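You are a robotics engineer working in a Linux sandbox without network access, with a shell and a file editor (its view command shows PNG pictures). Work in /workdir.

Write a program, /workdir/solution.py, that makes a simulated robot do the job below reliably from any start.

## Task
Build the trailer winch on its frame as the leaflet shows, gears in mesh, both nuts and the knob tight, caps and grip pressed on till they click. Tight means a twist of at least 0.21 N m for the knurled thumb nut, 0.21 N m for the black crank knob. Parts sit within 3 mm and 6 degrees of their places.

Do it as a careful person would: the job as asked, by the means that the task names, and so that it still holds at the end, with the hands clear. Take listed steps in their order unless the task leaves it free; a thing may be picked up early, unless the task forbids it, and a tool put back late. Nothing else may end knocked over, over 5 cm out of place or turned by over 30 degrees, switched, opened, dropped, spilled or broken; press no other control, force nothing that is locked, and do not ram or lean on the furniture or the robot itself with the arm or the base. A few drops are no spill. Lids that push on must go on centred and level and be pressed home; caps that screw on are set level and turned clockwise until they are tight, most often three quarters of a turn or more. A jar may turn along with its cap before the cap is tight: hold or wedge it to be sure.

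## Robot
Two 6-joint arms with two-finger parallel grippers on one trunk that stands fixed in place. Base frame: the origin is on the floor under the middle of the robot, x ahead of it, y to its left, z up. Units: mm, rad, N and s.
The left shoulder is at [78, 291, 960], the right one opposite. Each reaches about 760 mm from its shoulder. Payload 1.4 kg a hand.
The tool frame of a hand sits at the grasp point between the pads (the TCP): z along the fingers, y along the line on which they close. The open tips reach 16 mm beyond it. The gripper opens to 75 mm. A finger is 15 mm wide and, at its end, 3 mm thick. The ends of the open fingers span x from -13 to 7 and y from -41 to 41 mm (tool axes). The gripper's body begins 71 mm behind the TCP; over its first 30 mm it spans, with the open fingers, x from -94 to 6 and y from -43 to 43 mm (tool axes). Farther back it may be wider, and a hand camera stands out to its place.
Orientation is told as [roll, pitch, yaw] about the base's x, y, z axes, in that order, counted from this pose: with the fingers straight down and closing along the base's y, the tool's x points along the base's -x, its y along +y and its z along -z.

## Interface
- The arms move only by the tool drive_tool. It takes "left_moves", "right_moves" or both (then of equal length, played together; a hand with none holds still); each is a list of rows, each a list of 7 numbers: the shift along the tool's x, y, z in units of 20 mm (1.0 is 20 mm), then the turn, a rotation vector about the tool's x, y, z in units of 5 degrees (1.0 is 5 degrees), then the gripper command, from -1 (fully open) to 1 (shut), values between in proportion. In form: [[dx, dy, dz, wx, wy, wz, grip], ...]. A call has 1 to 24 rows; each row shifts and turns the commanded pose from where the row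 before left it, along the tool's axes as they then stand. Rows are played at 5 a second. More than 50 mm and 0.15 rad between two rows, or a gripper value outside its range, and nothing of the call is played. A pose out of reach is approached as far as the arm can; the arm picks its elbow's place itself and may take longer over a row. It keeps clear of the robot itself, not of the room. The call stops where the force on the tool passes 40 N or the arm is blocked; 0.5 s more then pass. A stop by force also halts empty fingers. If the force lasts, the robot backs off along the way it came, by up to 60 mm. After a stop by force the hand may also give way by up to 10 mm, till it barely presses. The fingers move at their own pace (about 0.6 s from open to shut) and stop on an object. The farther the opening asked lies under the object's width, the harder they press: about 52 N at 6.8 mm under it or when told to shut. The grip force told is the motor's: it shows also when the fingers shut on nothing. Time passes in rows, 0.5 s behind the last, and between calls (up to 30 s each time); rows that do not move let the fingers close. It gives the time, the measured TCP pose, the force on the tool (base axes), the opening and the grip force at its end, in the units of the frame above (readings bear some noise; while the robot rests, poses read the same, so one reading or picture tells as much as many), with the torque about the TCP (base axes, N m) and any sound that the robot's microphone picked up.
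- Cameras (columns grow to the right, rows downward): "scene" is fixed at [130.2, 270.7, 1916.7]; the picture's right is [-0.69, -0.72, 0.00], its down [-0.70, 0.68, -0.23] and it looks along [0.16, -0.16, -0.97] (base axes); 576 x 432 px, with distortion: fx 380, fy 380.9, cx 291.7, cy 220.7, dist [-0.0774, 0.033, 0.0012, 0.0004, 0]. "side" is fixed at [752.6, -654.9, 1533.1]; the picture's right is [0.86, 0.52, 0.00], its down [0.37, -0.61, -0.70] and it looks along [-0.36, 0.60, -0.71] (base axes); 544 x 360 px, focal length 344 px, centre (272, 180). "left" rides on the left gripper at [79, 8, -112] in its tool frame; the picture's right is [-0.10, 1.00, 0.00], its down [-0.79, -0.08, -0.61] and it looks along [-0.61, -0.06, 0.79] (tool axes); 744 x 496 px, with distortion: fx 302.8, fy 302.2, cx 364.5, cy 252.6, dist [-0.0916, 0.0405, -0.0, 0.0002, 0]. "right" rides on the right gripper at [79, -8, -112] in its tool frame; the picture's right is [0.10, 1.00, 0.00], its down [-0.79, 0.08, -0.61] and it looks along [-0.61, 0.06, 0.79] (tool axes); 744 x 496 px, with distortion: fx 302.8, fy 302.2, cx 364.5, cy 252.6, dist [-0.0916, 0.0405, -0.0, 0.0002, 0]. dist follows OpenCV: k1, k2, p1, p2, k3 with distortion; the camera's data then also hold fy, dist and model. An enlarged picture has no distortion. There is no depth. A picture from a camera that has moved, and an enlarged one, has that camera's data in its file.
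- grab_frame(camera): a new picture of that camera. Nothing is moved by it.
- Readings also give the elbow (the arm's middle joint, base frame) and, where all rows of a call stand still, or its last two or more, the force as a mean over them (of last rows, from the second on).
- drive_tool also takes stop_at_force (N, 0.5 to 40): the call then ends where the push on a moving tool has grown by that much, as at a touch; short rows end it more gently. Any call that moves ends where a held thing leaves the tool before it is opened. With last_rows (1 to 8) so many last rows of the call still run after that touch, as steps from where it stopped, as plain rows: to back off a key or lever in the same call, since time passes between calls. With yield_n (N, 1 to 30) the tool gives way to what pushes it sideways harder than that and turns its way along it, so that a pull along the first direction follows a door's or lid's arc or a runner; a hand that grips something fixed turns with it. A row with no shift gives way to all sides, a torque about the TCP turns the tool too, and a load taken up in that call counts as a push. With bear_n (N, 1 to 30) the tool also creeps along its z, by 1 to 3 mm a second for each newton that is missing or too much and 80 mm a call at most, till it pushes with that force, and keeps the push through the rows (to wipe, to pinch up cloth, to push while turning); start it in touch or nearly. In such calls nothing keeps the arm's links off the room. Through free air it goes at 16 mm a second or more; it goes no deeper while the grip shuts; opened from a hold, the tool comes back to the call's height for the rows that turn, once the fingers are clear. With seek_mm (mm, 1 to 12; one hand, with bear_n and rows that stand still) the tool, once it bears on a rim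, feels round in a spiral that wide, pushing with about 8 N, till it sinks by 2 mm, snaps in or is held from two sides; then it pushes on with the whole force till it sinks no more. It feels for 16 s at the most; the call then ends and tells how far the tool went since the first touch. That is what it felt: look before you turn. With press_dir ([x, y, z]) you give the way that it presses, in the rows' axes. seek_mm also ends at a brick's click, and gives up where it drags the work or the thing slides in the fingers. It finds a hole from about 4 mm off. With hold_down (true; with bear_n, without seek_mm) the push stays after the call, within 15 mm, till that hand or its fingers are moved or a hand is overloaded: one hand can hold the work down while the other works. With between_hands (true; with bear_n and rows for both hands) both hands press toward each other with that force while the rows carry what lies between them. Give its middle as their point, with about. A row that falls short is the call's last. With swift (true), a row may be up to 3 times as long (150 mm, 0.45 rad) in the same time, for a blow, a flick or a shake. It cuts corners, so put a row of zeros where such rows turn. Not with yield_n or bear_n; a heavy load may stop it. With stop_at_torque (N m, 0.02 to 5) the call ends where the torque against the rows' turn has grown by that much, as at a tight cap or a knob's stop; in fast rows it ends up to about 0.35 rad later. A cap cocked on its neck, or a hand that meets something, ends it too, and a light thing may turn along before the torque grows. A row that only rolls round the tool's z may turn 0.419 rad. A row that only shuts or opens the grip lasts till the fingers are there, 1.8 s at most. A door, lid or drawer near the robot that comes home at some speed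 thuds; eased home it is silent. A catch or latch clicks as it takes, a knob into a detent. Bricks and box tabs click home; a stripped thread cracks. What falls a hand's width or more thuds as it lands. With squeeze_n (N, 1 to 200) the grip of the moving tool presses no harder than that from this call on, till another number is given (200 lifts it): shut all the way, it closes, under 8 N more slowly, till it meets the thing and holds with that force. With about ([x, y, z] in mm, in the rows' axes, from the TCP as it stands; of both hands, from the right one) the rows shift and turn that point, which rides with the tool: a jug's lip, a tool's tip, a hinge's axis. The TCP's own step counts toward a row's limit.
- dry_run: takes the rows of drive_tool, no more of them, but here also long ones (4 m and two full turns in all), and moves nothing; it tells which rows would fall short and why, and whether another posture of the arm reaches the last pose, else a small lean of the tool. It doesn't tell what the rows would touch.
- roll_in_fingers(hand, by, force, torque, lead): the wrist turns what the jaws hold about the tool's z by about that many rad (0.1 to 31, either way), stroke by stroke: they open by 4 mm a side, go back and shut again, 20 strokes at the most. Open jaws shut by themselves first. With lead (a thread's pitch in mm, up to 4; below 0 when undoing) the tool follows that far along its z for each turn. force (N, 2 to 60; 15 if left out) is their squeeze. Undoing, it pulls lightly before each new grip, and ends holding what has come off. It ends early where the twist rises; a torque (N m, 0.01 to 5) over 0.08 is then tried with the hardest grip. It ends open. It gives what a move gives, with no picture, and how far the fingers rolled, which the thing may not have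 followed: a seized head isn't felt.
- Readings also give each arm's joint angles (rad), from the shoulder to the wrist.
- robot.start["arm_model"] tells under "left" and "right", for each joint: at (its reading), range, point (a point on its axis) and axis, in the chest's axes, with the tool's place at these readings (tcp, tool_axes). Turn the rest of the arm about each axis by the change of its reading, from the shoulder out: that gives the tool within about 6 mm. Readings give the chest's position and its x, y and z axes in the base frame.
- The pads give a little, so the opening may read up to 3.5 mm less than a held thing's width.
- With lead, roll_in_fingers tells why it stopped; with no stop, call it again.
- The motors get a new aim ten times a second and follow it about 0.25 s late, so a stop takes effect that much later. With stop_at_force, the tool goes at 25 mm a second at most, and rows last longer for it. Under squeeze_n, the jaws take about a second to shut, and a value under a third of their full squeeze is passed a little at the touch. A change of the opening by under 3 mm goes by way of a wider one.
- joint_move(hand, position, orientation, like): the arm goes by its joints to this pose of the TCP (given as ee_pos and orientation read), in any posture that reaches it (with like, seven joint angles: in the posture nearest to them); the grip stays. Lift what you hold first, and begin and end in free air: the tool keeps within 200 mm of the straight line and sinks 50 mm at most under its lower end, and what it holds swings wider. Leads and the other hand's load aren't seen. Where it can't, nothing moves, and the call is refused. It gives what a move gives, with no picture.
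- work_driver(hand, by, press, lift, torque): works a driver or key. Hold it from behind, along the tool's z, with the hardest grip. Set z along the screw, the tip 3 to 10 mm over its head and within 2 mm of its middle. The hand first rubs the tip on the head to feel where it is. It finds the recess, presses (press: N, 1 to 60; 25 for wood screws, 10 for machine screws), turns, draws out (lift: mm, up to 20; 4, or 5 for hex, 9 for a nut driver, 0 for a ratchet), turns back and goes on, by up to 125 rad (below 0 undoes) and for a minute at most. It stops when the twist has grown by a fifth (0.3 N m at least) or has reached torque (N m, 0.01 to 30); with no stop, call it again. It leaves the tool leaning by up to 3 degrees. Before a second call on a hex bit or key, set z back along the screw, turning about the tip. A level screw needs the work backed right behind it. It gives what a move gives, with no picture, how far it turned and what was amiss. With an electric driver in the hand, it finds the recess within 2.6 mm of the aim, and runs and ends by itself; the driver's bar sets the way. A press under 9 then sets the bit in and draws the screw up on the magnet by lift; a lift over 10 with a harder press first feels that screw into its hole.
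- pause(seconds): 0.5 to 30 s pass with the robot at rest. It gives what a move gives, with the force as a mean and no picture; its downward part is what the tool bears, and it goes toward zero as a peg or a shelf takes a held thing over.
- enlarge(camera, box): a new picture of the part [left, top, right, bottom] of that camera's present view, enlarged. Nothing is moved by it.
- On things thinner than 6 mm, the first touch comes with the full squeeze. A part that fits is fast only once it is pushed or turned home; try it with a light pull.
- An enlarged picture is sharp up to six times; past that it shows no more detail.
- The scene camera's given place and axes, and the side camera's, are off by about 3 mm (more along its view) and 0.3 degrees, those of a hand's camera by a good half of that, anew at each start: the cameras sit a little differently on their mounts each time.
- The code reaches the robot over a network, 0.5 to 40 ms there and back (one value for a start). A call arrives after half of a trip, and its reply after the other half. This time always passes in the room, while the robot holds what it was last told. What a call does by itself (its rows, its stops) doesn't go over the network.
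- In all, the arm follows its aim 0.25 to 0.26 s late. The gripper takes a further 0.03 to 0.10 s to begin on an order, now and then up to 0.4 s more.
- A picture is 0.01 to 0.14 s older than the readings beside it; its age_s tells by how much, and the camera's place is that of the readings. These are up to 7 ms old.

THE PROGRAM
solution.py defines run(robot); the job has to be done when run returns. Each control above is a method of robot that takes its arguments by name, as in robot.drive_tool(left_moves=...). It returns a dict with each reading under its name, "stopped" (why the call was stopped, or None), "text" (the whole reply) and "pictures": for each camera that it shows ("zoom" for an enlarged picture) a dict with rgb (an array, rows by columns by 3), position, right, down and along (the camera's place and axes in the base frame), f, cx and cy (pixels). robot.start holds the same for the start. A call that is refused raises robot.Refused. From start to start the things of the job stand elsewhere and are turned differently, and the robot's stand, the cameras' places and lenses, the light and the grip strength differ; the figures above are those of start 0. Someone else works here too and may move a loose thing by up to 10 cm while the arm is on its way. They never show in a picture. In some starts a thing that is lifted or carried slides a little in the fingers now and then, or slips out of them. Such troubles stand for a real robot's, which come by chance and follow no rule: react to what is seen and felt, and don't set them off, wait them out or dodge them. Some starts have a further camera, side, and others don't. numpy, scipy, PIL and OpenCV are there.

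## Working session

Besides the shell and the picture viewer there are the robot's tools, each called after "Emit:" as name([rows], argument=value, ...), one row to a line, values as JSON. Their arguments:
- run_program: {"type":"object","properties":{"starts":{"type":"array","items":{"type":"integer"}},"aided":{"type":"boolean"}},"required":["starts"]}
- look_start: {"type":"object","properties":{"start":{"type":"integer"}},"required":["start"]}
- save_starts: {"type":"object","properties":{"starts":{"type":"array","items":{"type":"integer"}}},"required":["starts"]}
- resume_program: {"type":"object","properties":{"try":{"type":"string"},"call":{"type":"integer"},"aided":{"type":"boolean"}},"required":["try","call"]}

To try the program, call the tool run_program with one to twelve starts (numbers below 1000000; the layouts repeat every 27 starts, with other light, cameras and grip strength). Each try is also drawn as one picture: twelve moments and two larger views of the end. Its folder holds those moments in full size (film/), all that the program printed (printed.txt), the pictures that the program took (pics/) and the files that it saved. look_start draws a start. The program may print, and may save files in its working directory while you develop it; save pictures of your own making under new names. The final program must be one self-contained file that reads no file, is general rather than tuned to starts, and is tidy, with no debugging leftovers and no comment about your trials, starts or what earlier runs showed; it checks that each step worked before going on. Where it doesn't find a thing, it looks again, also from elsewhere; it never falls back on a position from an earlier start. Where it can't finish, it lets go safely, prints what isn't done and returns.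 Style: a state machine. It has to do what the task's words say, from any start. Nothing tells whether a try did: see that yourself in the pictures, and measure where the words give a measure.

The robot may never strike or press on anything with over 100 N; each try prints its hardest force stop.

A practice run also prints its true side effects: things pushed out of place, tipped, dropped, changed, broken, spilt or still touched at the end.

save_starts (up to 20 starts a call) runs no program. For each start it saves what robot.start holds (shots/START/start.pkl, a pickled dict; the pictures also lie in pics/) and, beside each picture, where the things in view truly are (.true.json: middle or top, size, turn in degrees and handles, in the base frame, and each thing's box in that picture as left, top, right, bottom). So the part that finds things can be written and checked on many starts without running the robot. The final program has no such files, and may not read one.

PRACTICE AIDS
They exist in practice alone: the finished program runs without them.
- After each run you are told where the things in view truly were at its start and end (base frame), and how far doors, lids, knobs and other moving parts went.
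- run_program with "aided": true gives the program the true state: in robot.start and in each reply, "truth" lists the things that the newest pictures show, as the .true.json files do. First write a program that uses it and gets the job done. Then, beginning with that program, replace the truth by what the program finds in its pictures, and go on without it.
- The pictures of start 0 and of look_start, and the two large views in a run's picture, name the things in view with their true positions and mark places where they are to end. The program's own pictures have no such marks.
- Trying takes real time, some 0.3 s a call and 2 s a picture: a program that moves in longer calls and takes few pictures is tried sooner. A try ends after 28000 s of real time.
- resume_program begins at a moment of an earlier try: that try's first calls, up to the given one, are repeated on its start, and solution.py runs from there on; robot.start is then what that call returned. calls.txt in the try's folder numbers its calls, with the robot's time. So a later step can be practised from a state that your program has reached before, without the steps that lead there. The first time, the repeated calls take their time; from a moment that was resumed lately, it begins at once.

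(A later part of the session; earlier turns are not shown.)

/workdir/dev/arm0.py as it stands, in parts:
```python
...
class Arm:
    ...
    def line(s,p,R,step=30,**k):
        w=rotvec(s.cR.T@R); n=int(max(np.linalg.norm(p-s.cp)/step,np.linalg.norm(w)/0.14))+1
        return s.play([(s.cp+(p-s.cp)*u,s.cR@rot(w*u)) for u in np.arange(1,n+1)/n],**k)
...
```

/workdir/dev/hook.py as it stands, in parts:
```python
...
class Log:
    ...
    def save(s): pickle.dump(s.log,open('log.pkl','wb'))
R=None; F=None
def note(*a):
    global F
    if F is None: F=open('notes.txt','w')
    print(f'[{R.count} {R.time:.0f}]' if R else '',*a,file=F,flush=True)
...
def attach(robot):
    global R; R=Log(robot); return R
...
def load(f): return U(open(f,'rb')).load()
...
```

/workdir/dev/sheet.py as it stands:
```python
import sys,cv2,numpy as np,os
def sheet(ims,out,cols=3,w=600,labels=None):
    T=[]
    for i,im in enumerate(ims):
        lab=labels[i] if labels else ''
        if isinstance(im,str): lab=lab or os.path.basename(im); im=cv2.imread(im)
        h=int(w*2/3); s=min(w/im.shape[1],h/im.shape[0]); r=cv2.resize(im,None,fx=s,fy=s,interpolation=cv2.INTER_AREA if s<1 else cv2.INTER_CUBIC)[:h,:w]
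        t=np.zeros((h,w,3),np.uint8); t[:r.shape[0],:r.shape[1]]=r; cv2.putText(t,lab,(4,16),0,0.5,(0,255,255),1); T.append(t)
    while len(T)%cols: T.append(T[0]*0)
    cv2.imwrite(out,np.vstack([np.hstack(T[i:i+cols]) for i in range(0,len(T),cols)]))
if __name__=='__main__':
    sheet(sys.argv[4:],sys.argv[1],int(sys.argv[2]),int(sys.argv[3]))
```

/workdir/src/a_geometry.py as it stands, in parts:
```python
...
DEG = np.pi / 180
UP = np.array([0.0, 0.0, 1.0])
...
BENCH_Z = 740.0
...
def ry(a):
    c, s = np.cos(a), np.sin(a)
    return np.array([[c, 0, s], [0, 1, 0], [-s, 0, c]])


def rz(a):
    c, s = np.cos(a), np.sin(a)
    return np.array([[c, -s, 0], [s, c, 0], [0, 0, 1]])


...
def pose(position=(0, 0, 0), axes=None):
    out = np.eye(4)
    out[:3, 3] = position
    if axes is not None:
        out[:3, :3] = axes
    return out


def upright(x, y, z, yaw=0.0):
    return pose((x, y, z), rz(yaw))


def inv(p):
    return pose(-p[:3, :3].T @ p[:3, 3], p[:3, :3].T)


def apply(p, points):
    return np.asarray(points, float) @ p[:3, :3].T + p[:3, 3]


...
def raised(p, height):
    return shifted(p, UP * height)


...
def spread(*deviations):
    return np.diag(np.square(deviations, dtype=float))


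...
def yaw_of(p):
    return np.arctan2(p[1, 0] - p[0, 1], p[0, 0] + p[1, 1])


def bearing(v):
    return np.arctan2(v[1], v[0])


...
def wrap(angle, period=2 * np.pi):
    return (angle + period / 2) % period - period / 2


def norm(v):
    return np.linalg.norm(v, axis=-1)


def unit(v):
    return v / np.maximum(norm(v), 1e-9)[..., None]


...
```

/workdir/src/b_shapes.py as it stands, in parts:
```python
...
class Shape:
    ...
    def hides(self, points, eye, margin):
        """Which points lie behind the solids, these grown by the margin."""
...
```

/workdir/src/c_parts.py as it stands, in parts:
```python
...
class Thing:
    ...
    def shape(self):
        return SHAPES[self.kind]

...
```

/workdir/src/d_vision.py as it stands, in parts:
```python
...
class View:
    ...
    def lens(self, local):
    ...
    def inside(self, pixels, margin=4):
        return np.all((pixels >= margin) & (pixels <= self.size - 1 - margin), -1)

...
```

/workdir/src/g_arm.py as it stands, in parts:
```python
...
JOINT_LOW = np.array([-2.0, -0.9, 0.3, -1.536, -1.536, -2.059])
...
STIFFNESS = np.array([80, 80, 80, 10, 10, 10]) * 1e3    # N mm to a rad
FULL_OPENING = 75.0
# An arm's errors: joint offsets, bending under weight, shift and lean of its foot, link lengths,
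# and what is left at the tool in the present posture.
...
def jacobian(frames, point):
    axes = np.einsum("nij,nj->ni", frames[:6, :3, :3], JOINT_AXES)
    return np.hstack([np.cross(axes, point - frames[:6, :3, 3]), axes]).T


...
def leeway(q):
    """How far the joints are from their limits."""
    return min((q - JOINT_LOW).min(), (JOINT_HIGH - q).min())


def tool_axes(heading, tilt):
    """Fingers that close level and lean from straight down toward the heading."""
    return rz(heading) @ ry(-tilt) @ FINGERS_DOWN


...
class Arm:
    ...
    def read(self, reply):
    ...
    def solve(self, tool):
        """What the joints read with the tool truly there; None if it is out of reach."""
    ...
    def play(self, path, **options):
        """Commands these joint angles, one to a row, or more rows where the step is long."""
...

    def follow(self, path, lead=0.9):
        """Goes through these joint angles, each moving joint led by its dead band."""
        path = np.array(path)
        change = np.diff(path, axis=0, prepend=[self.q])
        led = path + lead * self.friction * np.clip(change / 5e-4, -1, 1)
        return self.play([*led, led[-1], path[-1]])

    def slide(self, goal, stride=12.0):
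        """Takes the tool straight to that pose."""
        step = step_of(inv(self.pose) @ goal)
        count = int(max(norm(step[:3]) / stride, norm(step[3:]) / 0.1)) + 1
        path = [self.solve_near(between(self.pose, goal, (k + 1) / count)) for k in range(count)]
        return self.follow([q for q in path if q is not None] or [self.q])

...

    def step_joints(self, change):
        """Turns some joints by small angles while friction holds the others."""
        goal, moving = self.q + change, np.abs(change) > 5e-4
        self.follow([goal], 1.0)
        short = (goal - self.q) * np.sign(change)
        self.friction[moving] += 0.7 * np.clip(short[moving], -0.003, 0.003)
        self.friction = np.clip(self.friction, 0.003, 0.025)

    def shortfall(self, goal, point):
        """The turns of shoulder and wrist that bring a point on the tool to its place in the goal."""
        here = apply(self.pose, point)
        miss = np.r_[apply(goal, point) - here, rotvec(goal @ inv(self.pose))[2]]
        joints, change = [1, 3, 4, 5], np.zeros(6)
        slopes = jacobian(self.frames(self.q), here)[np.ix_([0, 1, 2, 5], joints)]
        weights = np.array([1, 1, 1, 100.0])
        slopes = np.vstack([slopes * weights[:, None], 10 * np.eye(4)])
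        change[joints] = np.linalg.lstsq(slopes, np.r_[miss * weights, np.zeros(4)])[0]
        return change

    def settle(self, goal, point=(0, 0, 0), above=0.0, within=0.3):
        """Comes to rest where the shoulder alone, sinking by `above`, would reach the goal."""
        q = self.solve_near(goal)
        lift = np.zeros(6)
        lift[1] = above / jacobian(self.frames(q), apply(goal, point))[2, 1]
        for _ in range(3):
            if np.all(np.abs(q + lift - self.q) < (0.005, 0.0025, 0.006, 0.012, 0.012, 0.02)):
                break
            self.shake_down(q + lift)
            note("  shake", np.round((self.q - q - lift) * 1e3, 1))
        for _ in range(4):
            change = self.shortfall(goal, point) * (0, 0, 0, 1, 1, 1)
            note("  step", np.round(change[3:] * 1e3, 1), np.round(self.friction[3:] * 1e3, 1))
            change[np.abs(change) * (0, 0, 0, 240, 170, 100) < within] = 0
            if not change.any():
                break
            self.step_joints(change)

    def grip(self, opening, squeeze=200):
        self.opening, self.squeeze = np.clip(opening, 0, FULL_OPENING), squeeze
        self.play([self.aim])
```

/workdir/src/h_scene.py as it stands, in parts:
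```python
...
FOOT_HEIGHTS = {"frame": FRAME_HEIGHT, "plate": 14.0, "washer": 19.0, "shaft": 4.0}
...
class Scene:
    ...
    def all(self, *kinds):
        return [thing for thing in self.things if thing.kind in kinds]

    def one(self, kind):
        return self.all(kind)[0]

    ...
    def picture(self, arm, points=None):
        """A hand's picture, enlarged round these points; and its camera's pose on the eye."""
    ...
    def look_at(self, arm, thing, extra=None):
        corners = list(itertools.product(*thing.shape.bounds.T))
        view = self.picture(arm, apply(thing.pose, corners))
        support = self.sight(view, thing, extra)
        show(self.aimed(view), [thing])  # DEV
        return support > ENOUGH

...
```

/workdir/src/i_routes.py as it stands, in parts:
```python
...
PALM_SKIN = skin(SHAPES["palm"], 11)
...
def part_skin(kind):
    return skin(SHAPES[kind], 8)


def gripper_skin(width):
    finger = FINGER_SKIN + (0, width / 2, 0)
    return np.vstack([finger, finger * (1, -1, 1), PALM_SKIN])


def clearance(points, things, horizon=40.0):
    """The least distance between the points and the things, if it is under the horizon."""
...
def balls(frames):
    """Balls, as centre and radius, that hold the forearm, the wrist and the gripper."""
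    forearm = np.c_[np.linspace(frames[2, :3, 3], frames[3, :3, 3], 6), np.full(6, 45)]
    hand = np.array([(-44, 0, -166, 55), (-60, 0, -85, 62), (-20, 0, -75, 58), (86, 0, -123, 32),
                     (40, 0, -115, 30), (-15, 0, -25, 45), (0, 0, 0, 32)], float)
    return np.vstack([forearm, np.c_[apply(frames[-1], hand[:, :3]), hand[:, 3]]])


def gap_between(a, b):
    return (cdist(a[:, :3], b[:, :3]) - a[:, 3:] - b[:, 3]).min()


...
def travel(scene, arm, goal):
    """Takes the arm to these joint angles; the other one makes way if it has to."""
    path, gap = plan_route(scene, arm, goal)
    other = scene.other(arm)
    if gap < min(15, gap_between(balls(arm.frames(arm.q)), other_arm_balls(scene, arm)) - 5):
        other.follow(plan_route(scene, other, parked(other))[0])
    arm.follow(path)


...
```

```bash
cd /workdir && python3 - <<'E'
s=open('src/g_arm.py').read()
a=s.index('    def follow('); b=s.index('    def slide(')
s=s[:a]+'''    def follow(self, path, in_air=False):
        """Goes through these joint angles, each moving joint led by its dead band."""
        path, led, stuck, sense = np.array(path), [], self.q, np.zeros(6)
        for q in path:
            moving = np.abs(q - stuck) > 1.5e-3
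            sense, stuck = np.where(moving, np.sign(q - stuck), sense), np.where(moving, q, stuck)
            led.append(q + 0.9 * self.friction * sense)
        heard = self.play([*led, led[-1], path[-1]])
        if in_air:
            lag = np.clip(path[-1] - self.q - 0.1 * self.friction * sense, -0.006, 0.006)
            self.friction = np.clip(self.friction + 0.15 * lag * sense, 0.003, 0.025)
            self.sag -= 0.15 * lag
        return heard

'''+s[b:]
s=s.replace('''    def slide(self, goal, stride=12.0):''','''    def slide(self, goal, stride=12.0, in_air=False):''').replace("if q is not None] or [self.q])","if q is not None] or [self.q], in_air)")
a=s.index('    def step_joints('); b=s.index('    def shortfall(')
s=s[:a]+s[b:]
a=s.index('        for _ in range(4):\n            change = self.shortfall'); b=s.index('    def grip(self')
s=s[:a]+'''        lead, sense = self.q, np.zeros(6)
        for _ in range(4):
            change = self.shortfall(goal, point)
            note("  step", np.round(change[3:] * 1e3, 1), np.round(self.friction * 1e3, 1))
            moving = np.abs(change) * WRIST_LEVERS > within
            if not moving.any():
                break
            lead = lead + moving * (change + 0.9 * self.friction * (np.sign(change) - sense))
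            sense = np.where(moving, np.sign(change), sense)
            self.play([lead, lead])

    def sink(self, depth):
        """Lowers the tool by the shoulder alone, which keeps what settle has gained."""
        change = np.eye(6)[1] * -depth / jacobian(self.frames(self.q), self.at)[2, 1]
        self.follow(np.linspace(self.q, self.q + change, int(abs(depth) / 3) + 2)[1:])

'''+s[b:]
s=s.replace("FULL_OPENING = 75.0\n","WRIST_LEVERS = np.array([0, 0, 0, 240, 170, 80.0])\nFULL_OPENING = 75.0\n")
s=s.replace("< (0.005, 0.0025, 0.006, 0.012, 0.012, 0.02)","< (0.006, 0.004, 0.007, 0.012, 0.012, 0.02)")
open('src/g_arm.py','w').write(s)
s=open('src/i_routes.py').read()
s=s.replace("    arm.follow(path)\n","    arm.follow(path, in_air=True)\n")
open('src/i_routes.py','w').write(s)
E
cat > src/j_plans.py <<'E'
from i_routes import *


# ------------------------------------------------------------------- plans

@dataclass(frozen=True)
class Hold:
    """A way to take a part: where the fingertips go, its width there, and the hand's headings."""
    tips: tuple
    width: float
    headings: range = range(0, 360, 15)
    tilts: range = range(-20, 56, 5)


HOLDS = {
    "washer": [Hold((0, 0, -4.5), 32)],
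    "drum": [Hold((0, 0, 24), 54)],
    "cheek": [Hold((0, 0, 3.8), 25.7)],
    "shaft": [Hold((0, 0, 80), 14, range(0, 360, 12))],
    "ring": [Hold((0, 0, 2), 35, range(15, 360, 30))],
    "pawl": [Hold((0, 0, 2), 18, range(0, 360, 180)), Hold((-13, 0, 2), 44, range(90, 360, 180))],
    "yellow cap": [Hold((0, 0, 2.5), 16)],
    "tube": [Hold((0, 0, 48), 19)],
    "plate": [Hold((0, 0, -5), 48, range(0, 360, 180))],
    "bush": [Hold((0, 0, 4.5), 27)],
    "nut": [Hold((0, 0, 3), 28.4)],
    "blue cap": [Hold((0, 0, 3), 22)],
    "crank": [Hold((58, 0, 2), 23, range(0, 360, 180))],
    "knob": [Hold((0, 0, 3), 32, range(0, 360, 36))],
    "grip": [Hold((0, 0, 38), 25)],
}
ELBOW_ROOM = 18.0    # how much wider than a part the fingers open to take it


@dataclass(eq=False)
class Grasp:
    arm: Arm
    tool: np.ndarray    # the tool's pose on the part
    width: float
    tilt: float


@dataclass
class Move:
    """Take a part with this grasp and bring it to that pose."""
    grasp: Grasp
    target: np.ndarray
    cost: float
    final: bool


def tool_at(tips, heading, tilt):
    """The tool's pose with its lowest corner at that height and its pads on that upright."""
    axes = tool_axes(heading, tilt)
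    offset = axes @ (np.clip(1 + 5 * tilt, -4, 6), 0, 16)
    offset[2] = min(axes[2] @ (x, 0, 16) for x in (-5, 7))
    return pose(tips - offset, axes)


def grasps_of(scene, kind):
    return [Grasp(arm, tool_at(hold.tips, heading * DEG, tilt * DEG), hold.width, tilt * DEG)
            for arm in scene.arms for hold in HOLDS[kind] for heading in hold.headings
            for tilt in hold.tilts if tilt % 10 == 0 or tilt > 30]


def strain(arm, *tools):
    """A cost that grows as the joints come near their limits at any of these poses."""
    cost = 0.0
    for tool in tools:
        q = arm.solve(tool)
        if q is None:
            return np.inf
        near = max(0.0, 1 - leeway(q) / 0.15) ** 2 + max(0.0, 1 - (q[2] - JOINT_LOW[2]) / 0.4) ** 2
        cost = max(cost, 3 * near + 0.15 * (q[4] ** 2 + 0.3 * q[5] ** 2))
    return cost


def room_for(tool, width, things):
    """How clear the gripper is of the things and, but for its tips, of the bench."""
    points = apply(tool, gripper_skin(width))
    return min(clearance(points, things, 15.0), points[-len(PALM_SKIN):, 2].min() - BENCH_Z + 4)


def crowding(room):
    return 8 / room - 8 / 15 if room > 1.5 else np.inf


def neighbours(scene, point, *left_out):
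    return [t for t in [*scene.things, scene.leaflet] if t not in left_out
            and t.shape.distance(apply(inv(t.pose), [point]))[0] < 220]


def drop_height(tool, width, things, depth):
    """How far above its seat a part must be let go to keep the gripper clear; and the room there."""
    heights = np.linspace(depth, 0, int(depth / 9) + 3)
    lowest, least = np.inf, 15.0
    for height in heights:
        room = min(room_for(raised(tool, height), width + spare, things) for spare in (0, 7))
        if room < 3:
            break
        lowest, least = height, min(least, room)
    return lowest, least


def cost_table(poses, grasps, cost):
    """The cost of each grasp at each pose; tool poses that come up again are reckoned once."""
    known, table = {}, np.zeros((len(poses), len(grasps)))
    tools = np.array(poses)[:, None] @ np.array([grasp.tool for grasp in grasps])
    keys = tools.round(2) + 0.0
    for i, j in np.ndindex(table.shape):
        key = grasps[j].arm, keys[i, j].tobytes()
        if key not in known:
            known[key] = cost(grasps[j], tools[i, j])
        table[i, j] = known[key]
    return table


def free_spots(scene, thing, toward):
    """Poses on the open bench at which to set the thing down on its way to that point."""
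    others = [t for t in [*scene.things, scene.leaflet] if t is not thing]
    grid = np.mgrid[260:640:20, -460:560:20, BENCH_Z + 5:BENCH_Z + 6].reshape(3, -1).T
    rim = scene.corners.astype(np.float32)
    room = np.min([t.shape.distance(apply(inv(t.pose), grid)) for t in others]
                  + [[cv2.pointPolygonTest(rim, point[:2], True) for point in grid]], 0)
    feet = [min((arm.foot[:2, 3] for arm in scene.arms), key=lambda foot: norm(foot - end[:2]))
            for end in (thing.at, toward)]
    both = [arm.foot[:2, 3] for arm in scene.arms]
    tips, poses = np.multiply(HOLDS[thing.kind][0].tips, (1, 1, 0)), []
    merits = [np.minimum(room, 65) - 0.15 * np.maximum(cdist(grid[:, :2], pair).max(1), 400)
              for pair in (feet, both)]
    for merit in merits * 4:
        spot = grid[np.argmax(np.where(room > 30, merit, -np.inf))]
        room[norm(grid - spot) < 65] = 0
        for yaw in np.arange(0, 360, 15) * DEG:
            place = upright(*spot[:2], BENCH_Z, yaw) @ pose(-tips)
            points = apply(place, part_skin(thing.kind))
            if clearance(points, others, 16) > 15 and all(
                    cv2.pointPolygonTest(rim, point[:2], True) > 15 for point in points[::5]):
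                poses.append(place)
    return poses


def plan_move(scene, thing, seats, depth, drop_cost, tilt_cost, seat_costs=0.0):
    """The best way to bring the thing to one of its seats, or on its way there."""
    grasps = grasps_of(scene, thing.kind)
    tilts = np.array([grasp.tilt for grasp in grasps]) ** 2
    around = functools.cache(lambda x, y: neighbours(scene, (x, y, BENCH_Z + 30), thing))

    def standing(grasp, tool):
        cost = strain(grasp.arm, tool)
        if cost == np.inf:
            return cost
        things = around(*tool[:2, 3] // 40 * 40 + 20)
        width = min(grasp.width + ELBOW_ROOM, FULL_OPENING)
        return cost + crowding(min(room_for(raised(tool, h), width, things) for h in (0, 30)))

    def seated(grasp, tool):
        cost = strain(grasp.arm, raised(tool, depth + 8), tool)
        if cost == np.inf:
            return cost
        drop, room = drop_height(tool, grasp.width, around(*seats[0][:2, 3]), depth)
        return cost + drop * drop_cost + 0.5 * crowding(room) if drop < depth else np.inf

    take = cost_table([thing.pose], grasps, standing)[0]
    put = cost_table(seats, grasps, seated) + tilt_cost * tilts + np.reshape(seat_costs, (-1, 1))
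    seat, best = np.unravel_index(np.argmin(take + put), put.shape)
    move = Move(grasps[best], seats[seat], (take + put).min(), True)
    note("plan", thing.kind, "take %.1f put %.1f direct %.1f" % (take.min(), put.min(), move.cost))
    detour = 2.5
    if move.cost > take.min() + put.min() + detour + 0.5 and thing.kind not in FOOT_HEIGHTS:
        spots = free_spots(scene, thing, seats[0][:3, 3])
        there = cost_table(spots, grasps, standing)
        total = take + 0.5 * tilts + there + (there + put.min(0)).min(1)[:, None] + detour
        spot, best = np.unravel_index(np.argmin(total), total.shape)
        if total.min() < move.cost:
            move = Move(grasps[best], spots[spot], total.min(), False)
    note("  ->", move.grasp.arm.hand, "tilt %.0f cost %.1f" % (move.grasp.tilt / DEG, move.cost), move.final,
         "heading %.0f %.0f" % tuple(bearing(-(p @ move.grasp.tool)[:, 0]) / DEG for p in (thing.pose, move.target)),
         thing.at, move.target[:3, 3])
    return move


def vantage(scene, arm, points, screens, keep_off, other_eye=None):
    """Joint angles from which the arm sees these points well, across the other eye's line."""
    centre = points.mean(0)
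    things = [*scene.things, scene.leaflet]
    screens = [t for t in screens if norm(t.at - centre) < 260]
    cloud = gripper_skin(FULL_OPENING)[::4]

    def promise(q):
        sight = centre - (arm.frames(q)[-1] @ arm.mount)[:3, 3]
        across = 1 if other_eye is None else norm(np.cross(unit(sight), unit(centre - other_eye)))
        return across / (norm(sight) + 150)

    def share(q):
        frames = arm.frames(q)
        camera, gripper = frames[-1] @ arm.mount, apply(frames[-1], cloud)
        if (gap_between(balls(frames), keep_off) < 25 or gripper[:, 2].min() < BENCH_Z + 35
                or clearance(gripper, things) < 25
                or not arm.lens.inside(arm.lens.lens(apply(inv(camera), centre)), 40)):
            return 0.0
        hidden = [t.shape.hides(apply(inv(t.pose), points), apply(inv(t.pose), camera[:3, 3]), 0)
                  for t in screens + arm.gripper(frames[-1], FULL_OPENING)[:2]]
        return (1 - np.any(hidden, 0).mean()) ** 2

    options, straight = [], bearing(centre - arm.foot[:3, 3])
    for turn, dip, distance, off_axis in itertools.product(
            np.arange(-75, 76, 15) * DEG, np.array([15, 27, 42]) * DEG,
            (190, 240, 300, 370, 450, 550), np.array([15, 45]) * DEG):
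        axes = tool_axes(straight + turn, np.pi / 2 - dip - off_axis)
        eye = centre - distance * (rz(straight + turn) @ ry(dip))[:, 0]
        options.append(arm.solve(pose(eye - axes @ arm.mount[:3, 3], axes)))
    best, merit = None, 1.25 * promise(arm.q) * share(arm.q)
    for q in sorted((q for q in options if q is not None and leeway(q) > 0.12), key=promise, reverse=True):
        if promise(q) <= merit:
            break
        if (value := promise(q) * share(q)) > merit:
            best, merit = q, value
    note("  vantage", arm.hand, "moves" if best is not None else "stays", "%.2f" % (merit * 400))
    return best
E
cat > src/k_steps.py <<'E'
from j_plans import *


# ------------------------------------------------------------- the leaflet

@dataclass(frozen=True)
class Step:
    kind: str
    guide: str          # the thing whose pin or hole it goes on
    at: tuple           # that pin's place on the guide
    seat: float         # the height of the part's foot on the guide when it is home
    mouth: float        # and where it first meets the pin
    fix: str = ""       # how it is made fast
    drop_cost: float = 0.02

    @property
    def depth(self):
        return self.mouth - self.seat


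STEPS = (
    Step("washer", "frame", AXLE, 0, 83.5),
    Step("drum", "frame", AXLE, 2.5, 83.5, drop_cost=0.2),
    Step("cheek", "frame", AXLE, 53.5, 83.5),
    Step("washer", "frame", AXLE, 65.5, 83.5),
    Step("shaft", "frame", BEARING, -14, 0, drop_cost=1),
    Step("ring", "shaft", (0, 0), 26, 130, drop_cost=0.05),
    Step("pawl", "frame", PAWL_POST, 12, 29.6, drop_cost=0.2),
    Step("yellow cap", "frame", PAWL_POST, 22, 29.6, "press", 1),
    Step("tube", "frame", LEFT_STUD, 0, 84.7),
    Step("tube", "frame", RIGHT_STUD, 0, 84.7),
    Step("plate", "frame", (0, 0), 70, 84.7, drop_cost=0.5),
    Step("bush", "shaft", (0, 0), 84, 130, drop_cost=0.1),
    Step("nut", "frame", LEFT_STUD, 74, 84.7, "screw", 0.3),
    Step("nut", "frame", RIGHT_STUD, 74, 84.7, "screw", 0.3),
    Step("blue cap", "frame", AXLE, 74, 83.5, "press", 0.3),
    Step("crank", "shaft", (0, 0), 110, 130, drop_cost=0.5),
    Step("knob", "shaft", (0, 0), 120, 130, "screw", 0.3),
    Step("grip", "crank", CRANK_PIN, 10, 50, "press", 1),
)
PAWL_YAW = 2.5 * DEG


def seat_of(scene, step, yaw=0.0):
    return scene.one(step.guide).pose @ upright(*step.at, step.seat, yaw)


def meshing_yaw(scene):
    """A turn of the shaft on the frame at which its teeth fall between the drum's."""
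    drum = yaw_of(inv(scene.one("frame").pose) @ scene.one("drum").pose)
    return wrap(-4 * drum, 36 * DEG)


def seat_yaws(scene, step):
    """The turns on its guide in which the part may sit, and what speaks against each."""
    if step.kind == "shaft":
        yaws = meshing_yaw(scene) + np.arange(0, 360, 36) * DEG
        return yaws, 3 * np.abs(wrap(yaws, 60 * DEG))
    if step.kind == "crank":
        shaft = yaw_of(inv(scene.one("frame").pose) @ scene.one("shaft").pose)
        return [wrap(shaft, 60 * DEG) - shaft], 0.0
    fixed = {"pawl": [PAWL_YAW], "plate": [0.0], "ring": np.arange(0, 360, 60) * DEG,
             "knob": np.arange(0, 360, 12) * DEG}
    return fixed.get(step.kind, np.arange(0, 360, 15) * DEG), 0.0


def plan_step(scene, step, thing):
    yaws, costs = seat_yaws(scene, step)
    return plan_move(scene, thing, [seat_of(scene, step, yaw) for yaw in yaws], step.depth,
                     step.drop_cost, 2.5 if step.fix else 1.0, costs)
E
cat > dev/p1.py <<'E'
import sys; sys.path[:0]=['/workdir/src','/workdir/dev']
import hook,pickle,time,a_geometry
a_geometry.note=print
from k_steps import *
for s in sys.argv[1:]:
    sc,_=pickle.load(open(f'runs/012_start{s}/state0.pkl','rb')); done=[]; print('frame',sc.one('frame').at)
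    for st in STEPS:
        th=min((t for t in sc.all(st.kind) if t not in done),key=lambda t:norm(t.at-seat_of(sc,st)[:3,3])); done.append(th)
        for k in range(3):
            t0=time.time(); m=plan_step(sc,st,th)
            if m.final: print('     drop',drop_height(m.target@m.grasp.tool,m.grasp.width,neighbours(sc,m.target[:3,3],th),st.depth),'time %.1f'%(time.time()-t0))
            th.carrier=None; th.local=m.target
            if m.final: break
E
python3 dev/p1.py 0 | sed 's/np.float64//g' | paste - - - | cut -c1-230
```

```text
frame [470.07 161.33 763.3 ]	plan washer take 0.3 put 0.4 direct 0.8	  -> left tilt 0 cost 0.8 True heading 90 -15 [337.75 418.28 759.01] [470.02 191.33 763.3 ]
     drop ((15.181818181818187), (9.999385272180742)) time 4.7	plan drum take 0.0 put 0.0 direct 0.3	  -> left tilt 30 cost 0.3 True heading 3 0 [598.22 125.31 739.87] [470.02 191.33 765.8 ]
     drop ((0.0), 15.0) time 3.8	plan cheek take 0.0 put 0.6 direct 0.8	  -> left tilt -20 cost 0.8 True heading 106 60 [595.35 286.18 739.94] [469.99 191.34 816.8 ]
     drop ((6.0), (6.841801328982999)) time 2.6	plan washer take 0.3 put 1.0 direct 1.3	  -> left tilt 0 cost 1.3 True heading 90 -15 [335.99 474.3  759.  ] [469.98 191.34 828.8 ]
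     drop ((0.0), (3.2546922078973513)) time 2.2	plan shaft take 0.0 put 0.0 direct 0.3	  -> right tilt 30 cost 0.3 True heading 16 54 [559.02 -43.38 743.98] [470.12 128.83 749.31]
     drop ((0.0), 15.0) time 2.5	plan ring take 0.0 put 1.0 direct 1.5	  -> left tilt 10 cost 1.5 True heading 53 -75 [321.4  554.69 739.99] [470.1  128.83 775.31]
     drop ((24.0), (7.671734535373357)) time 2.3	plan pawl take 0.0 put 2.4 direct inf	  -> right tilt 30 cost 5.2 False heading 49 120 [ 613.6  -116.43  739.99] [340.  80. 740.]
plan pawl take 0.0 put 2.4 direct 2.5	  -> left tilt 45 cost 2.5 True heading -60 3 [340.  80. 740.] [450.16  89.31 775.3 ]	     drop ((5.866666666666667), (4.5696570440484185)) time 0.3
plan yellow cap take 0.0 put 4.8 direct 4.8	  -> right tilt -10 cost 4.8 True heading -15 165 [ 443.24 -302.08  740.  ] [450.15  89.31 785.3 ]	     drop ((3.8000000000000007), (4.119442989776882)) time 1.5
plan tube take 0.0 put 0.5 direct 0.5	  -> left tilt 0 cost 0.5 True heading -45 0 [362.4    1.5  739.94] [469.92 266.33 763.29]	     drop ((0.0), (5.500197284169957)) time 4.0
plan tube take 0.0 put 0.5 direct 0.7	  -> right tilt 30 cost 0.7 True heading 15 45 [ 401.12 -255.82  739.99] [470.21  56.33 763.32]	     drop ((0.0), (5.497346874487201)) time 4.5
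plan plate take 0.1 put 0.2 direct 0.3	  -> left tilt 0 cost 0.3 True heading -78 -90 [440.82 515.38 753.99] [470.02 161.34 833.3 ]	     drop ((0.0), (9.7)) time 0.3
plan bush take 0.0 put 1.0 direct 1.1	  -> left tilt 10 cost 1.1 True heading 75 -15 [364.92 255.74 739.98] [470.07 128.84 833.31]	     drop ((6.571428571428569), (6.544362070160927)) time 3.7
plan nut take 0.0 put 1.1 direct 3.2	  -> left tilt 45 cost 3.2 True heading -61 0 [636.36   5.27 740.  ] [469.87 266.34 837.29]	     drop ((0.0), (3.0)) time 1.7
plan nut take 0.0 put 1.1 direct 1.1	  -> left tilt 10 cost 1.1 True heading -46 -45 [433.23 -43.47 740.03] [470.17  56.34 837.32]	     drop ((0.0), (3.0)) time 2.7
plan blue cap take 0.0 put 1.1 direct 1.1	  -> left tilt 0 cost 1.1 True heading -60 -15 [316.64 -81.09 739.99] [469.98 191.34 837.3 ]	     drop ((0.0), (3.0)) time 2.1
plan crank take 0.0 put 0.2 direct 0.6	  -> right tilt 30 cost 0.6 True heading 111 90 [ 473.36 -143.95  739.97] [470.06 128.85 859.31]	     drop ((0.0), (10.47357582595776)) time 0.2
plan knob take 0.0 put 0.5 direct 1.5	  -> right tilt 35 cost 1.5 True heading 3 78 [ 554.57 -372.26  740.01] [470.05 128.85 869.31]	     drop ((0.0), (4.879788789656628)) time 2.1
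plan grip take 0.0 put 0.6 direct 0.9	  -> left tilt 30 cost 0.9 True heading -60 -30 [ 385.46 -196.98  740.03] [470.21  13.85 869.33]	     drop ((0.0), (7.577724912962874)) time 1.8
```

```bash
cd /workdir && cat > solution.py <<'E'
import sys; sys.path.insert(0,'/workdir/dev')
import hook,os,pickle,json
from k_steps import *
def run(robot):
    robot=hook.attach(robot)
    sc,_=pickle.load(open('/workdir/runs/012_start0/state0.pkl','rb')); sc.robot=robot
    for a in sc.arms: a.robot=robot
    a,b=sc.arms; fr=sc.one('frame'); top=apply(fr.pose,(*LEFT_STUD,82))
    try:
        a.opening=16; R=tool_axes(0,0)
        T=lambda x,y,z: pose(top-R@(x,y,z),R)
        travel(sc,a,a.solve(T(0,-60,-15))); sc.look_at(a,fr)
        q=vantage(sc,b,np.array([top,top+UP*20]),sc.things,balls(a.frames(a.q))); b.opening=75; travel(sc,b,q)
        for z in (-15,-35,-48,-60):
            for x in (0,-20,-45,-70):
                if x<np.interp(-z,-FINGER[:,0],FINGER[:,1])-15: continue
                th=np.interp(-z,-FINGER[:,0],FINGER[:,2])
                a.slide(T(x,-th-22,z)); a.slide(T(x,-6,z),6)
                p=apply(inv(a.pose),top); note(x,z,'stud at',p,'thick %.1f model %.1f'%(-p[1]-12,th),a.reply['left_contact_force'],a.width)
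                if x==-20: sc.picture(b,top+np.array([[60,60,80],[-60,-60,-80.]]))
                a.slide(T(x,-th-25,z))
        a.slide(T(0,-50,20)); sc.look_at(a,fr,spread(5,5,.1,.001,.001,.05)); a.opening=75
        for x in (0,-44,-80,25):
            a.slide(T(x,0,-50)); a.slide(T(x,0,-80),6); note('palm',x,apply(inv(a.pose),top+UP*2.7),a.reply['left_contact_force']); a.slide(T(x,0,-50))
    finally: robot.save()
E
```

```text
(no output)
```

Emit:
resume_program(try="012_start0", call=34)

```text
start 0: the program crashed; ended at 166 s after 54 calls; force stops 1, the hardest at 40 N; side effects: none; picture: runs/014_start0/film.png
truly, at the start (base frame, mm): nylon thrust washer middle [337.0, 473.0, 760.0], turned -88.0 degrees; nylon thrust washer middle [338.0, 417.0, 760.0], turned -88.0 degrees; geared strap drum middle [599.0, 124.0, 765.0], turned -6.0 degrees; drum cheek middle [596.0, 285.0, 746.0], turned -173.0 degrees; pinion shaft middle [559.0, -45.0, 809.0], turned -128.0 degrees; ratchet ring middle [322.0, 553.0, 745.0], turned -22.0 degrees; red pawl middle [623.0, -127.0, 745.0], turned 139.0 degrees; spacer tube middle [362.0, 1.0, 775.0], turned -31.0 degrees; spacer tube middle [401.0, -257.0, 775.0], turned 161.0 degrees; upper side plate middle [442.0, 514.0, 756.0], turned -78.0 degrees; bronze bush middle [365.0, 255.0, 746.0], turned 122.0 degrees; winch crank middle [493.0, -198.0, 765.0], turned -69.0 degrees; knurled thumb nut middle [433.0, -45.0, 747.0], turned -30.0 degrees; knurled thumb nut middle [636.0, 4.0, 747.0], turned 112.0 degrees; black crank knob middle [553.0, -373.0, 748.0], turned 40.0 degrees; yellow pawl cap middle [442.0, -303.0, 746.0], turned -103.0 degrees
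truly, at the end (base frame, mm): nylon thrust washer middle [337.0, 473.0, 760.0], turned -88.0 degrees; nylon thrust washer middle [338.0, 417.0, 760.0], turned -88.0 degrees; geared strap drum middle [599.0, 124.0, 765.0], turned -6.0 degrees; drum cheek middle [596.0, 285.0, 746.0], turned -173.0 degrees; pinion shaft middle [559.0, -45.0, 809.0], turned -128.0 degrees; ratchet ring middle [322.0, 553.0, 745.0], turned -22.0 degrees; red pawl middle [623.0, -127.0, 745.0], turned 139.0 degrees; spacer tube middle [362.0, 1.0, 775.0], turned -31.0 degrees; spacer tube middle [401.0, -257.0, 775.0], turned 161.0 degrees; upper side plate middle [442.0, 514.0, 756.0], turned -78.0 degrees; bronze bush middle [365.0, 255.0, 746.0], turned 122.0 degrees; winch crank middle [493.0, -198.0, 765.0], turned -69.0 degrees; knurled thumb nut middle [433.0, -45.0, 747.0], turned -30.0 degrees; knurled thumb nut middle [636.0, 4.0, 747.0], turned 112.0 degrees; black crank knob middle [553.0, -373.0, 748.0], turned 40.0 degrees; yellow pawl cap middle [442.0, -303.0, 746.0], turned -103.0 degrees
Traceback (most recent call last):
  File "solution.py", line 24, in run
    a.slide(T(x,0,-50)); a.slide(T(x,0,-80),6); note('palm',x,apply(inv(a.pose),top+UP*2.7),a.reply['left_contact_force']); a.slide(T(x,0,-50))
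                         ~~~~~~~^^^^^^^^^^^^^^
  File "/workdir/src/g_arm.py", line 221, in slide
    return self.follow([q for q in path if q is not None] or [self.q], in_air)
           ~~~~~~~~~~~^^^^^^^^^^^^^^^^^^^^^^^^^^^^^^^^^^^^^^^^^^^^^^^^^^^^^^^^
  File "/workdir/src/g_arm.py", line 209, in follow
    heard = self.play([*led, led[-1], path[-1]])
  File "/workdir/src/g_arm.py", line 199, in play
    raise Stopped(self.reply["stopped"])
g_arm.Stopped: stopped in row 15 (left hand): the force on the tool passed its limit at 40 N (the readings are from after the stop); the commanded pose is now the measured one
```

```bash
cd /workdir && cat runs/014*/notes.txt | cut -c1-200; python3 dev/sheet.py view/probe.png 2 600 runs/014*/pics/*zoom.png
```

```text
[0 68]   route left [25.] 18
[2 73]    fit ['frame'] 1781 sup 0.60 odd 5.6 [ 1.03  0.48 -1.49  0.04  0.08 -0.08] 
[2 73]   vantage right moves 0.26
[2 73]   route right [36.] 37
[6 86] 0 -15 stud at [  0.61 -18.73 -13.38] thick 6.7 model 9.1 [3.4, 3.3, 1.6] 15.7
[9 91] -20 -15 stud at [-19.75 -19.85 -15.91] thick 7.9 model 9.1 [-1.5, 3.1, 0.5] 15.8
[13 95] -45 -15 stud at [-45.23  -6.57 -15.31] thick -5.4 model 9.1 [1.3, 0.6, 0.2] 16.0
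[16 101] 0 -35 stud at [  1.32 -26.71 -34.11] thick 14.7 model 19.4 [1.7, 4.7, 0.9] 15.6
[19 106] -20 -35 stud at [-21.82 -23.81 -37.09] thick 11.8 model 19.4 [1.5, 5.2, -0.2] 15.6
[23 111] -45 -35 stud at [-45.93 -25.72 -36.53] thick 13.7 model 19.4 [-2.9, 4.1, 0.4] 15.5
[26 117] 0 -48 stud at [  0.69 -31.32 -47.09] thick 19.3 model 27.5 [1.6, 6.7, 0.2] 15.1
[29 122] -20 -48 stud at [-24.58 -23.27 -48.45] thick 11.3 model 27.5 [-1.1, 4.2, 2.2] 15.7
[33 128] -45 -48 stud at [-42.86 -24.9  -46.65] thick 12.9 model 27.5 [-0.6, 5.2, 2.2] 15.5
[36 133] -70 -48 stud at [-71.37 -32.56 -51.22] thick 20.6 model 27.5 [-2.6, 7.4, 2.7] 14.8
[39 139] 0 -60 stud at [ -0.62 -33.03 -60.11] thick 21.0 model 31.7 [2.4, 7.5, 2.0] 15.2
[42 145] -20 -60 stud at [-21.69 -33.04 -64.02] thick 21.0 model 31.7 [-1.3, 7.5, 1.2] 15.3
[46 150] -45 -60 stud at [-45.57 -33.35 -61.72] thick 21.4 model 31.7 [1.2, 7.3, 0.6] 15.7
[49 156] -70 -60 stud at [-71.74 -33.31 -63.54] thick 21.3 model 31.7 [0.7, 6.2, 2.7] 15.4
[52 160]    fit ['frame'] 2127 sup 0.57 odd 8.3 [-1.77 -0.64 -0.17  0.23 -0.22 -0.03] 
[52 160]    fit ['frame'] 2127 sup 0.57 odd 2.0 [-1.77 -0.65 -0.16  0.23 -0.22 -0.03] wide
[54 166]   REPLY stops so far: 1, the hardest at 40 N stopped in row 15 (left hand): the force on the tool passed its limit at 40 N (the readings are from after the stop); the commanded pose is now th
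```

View /workdir/view/probe.png

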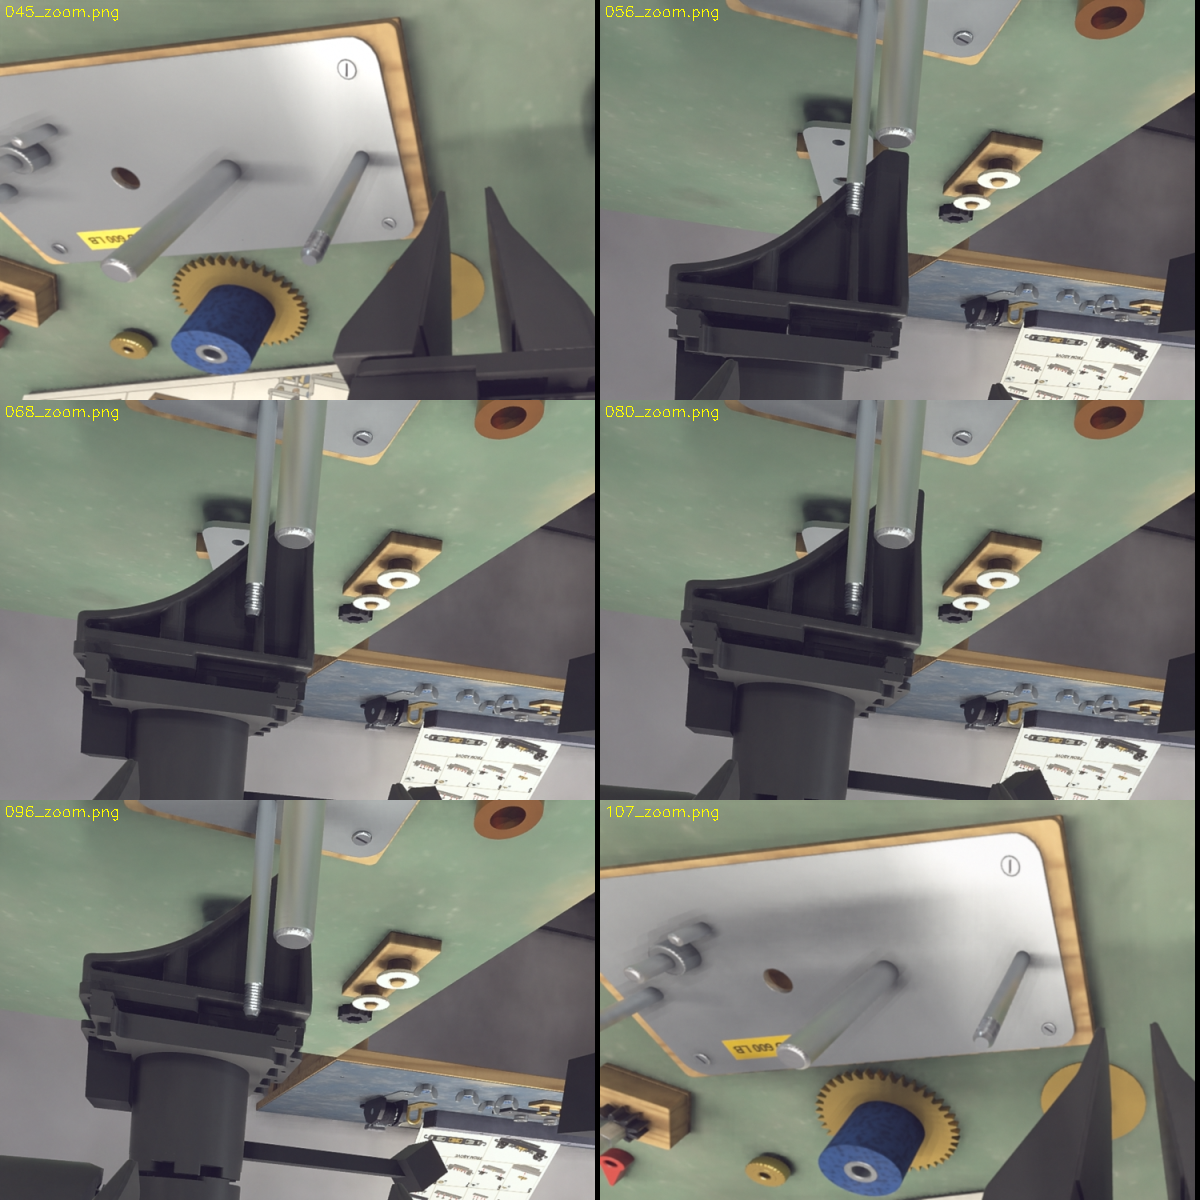

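```bash
cd /workdir && python3 - <<'E'
import pickle
L=pickle.load(open('runs/014_start0/log.pkl','rb'))
for n,k,r in L[-2:]: print(r['left_ee_pos'],r['left_contact_force'],len(k['left_moves']))
E
```

```text
[475.2, 311.6, 835.7] [-1.7, 11.9, 16.1] 10
[471.2, 286.6, 783.0] [-1.8, 1.0, 1.3] 18
```

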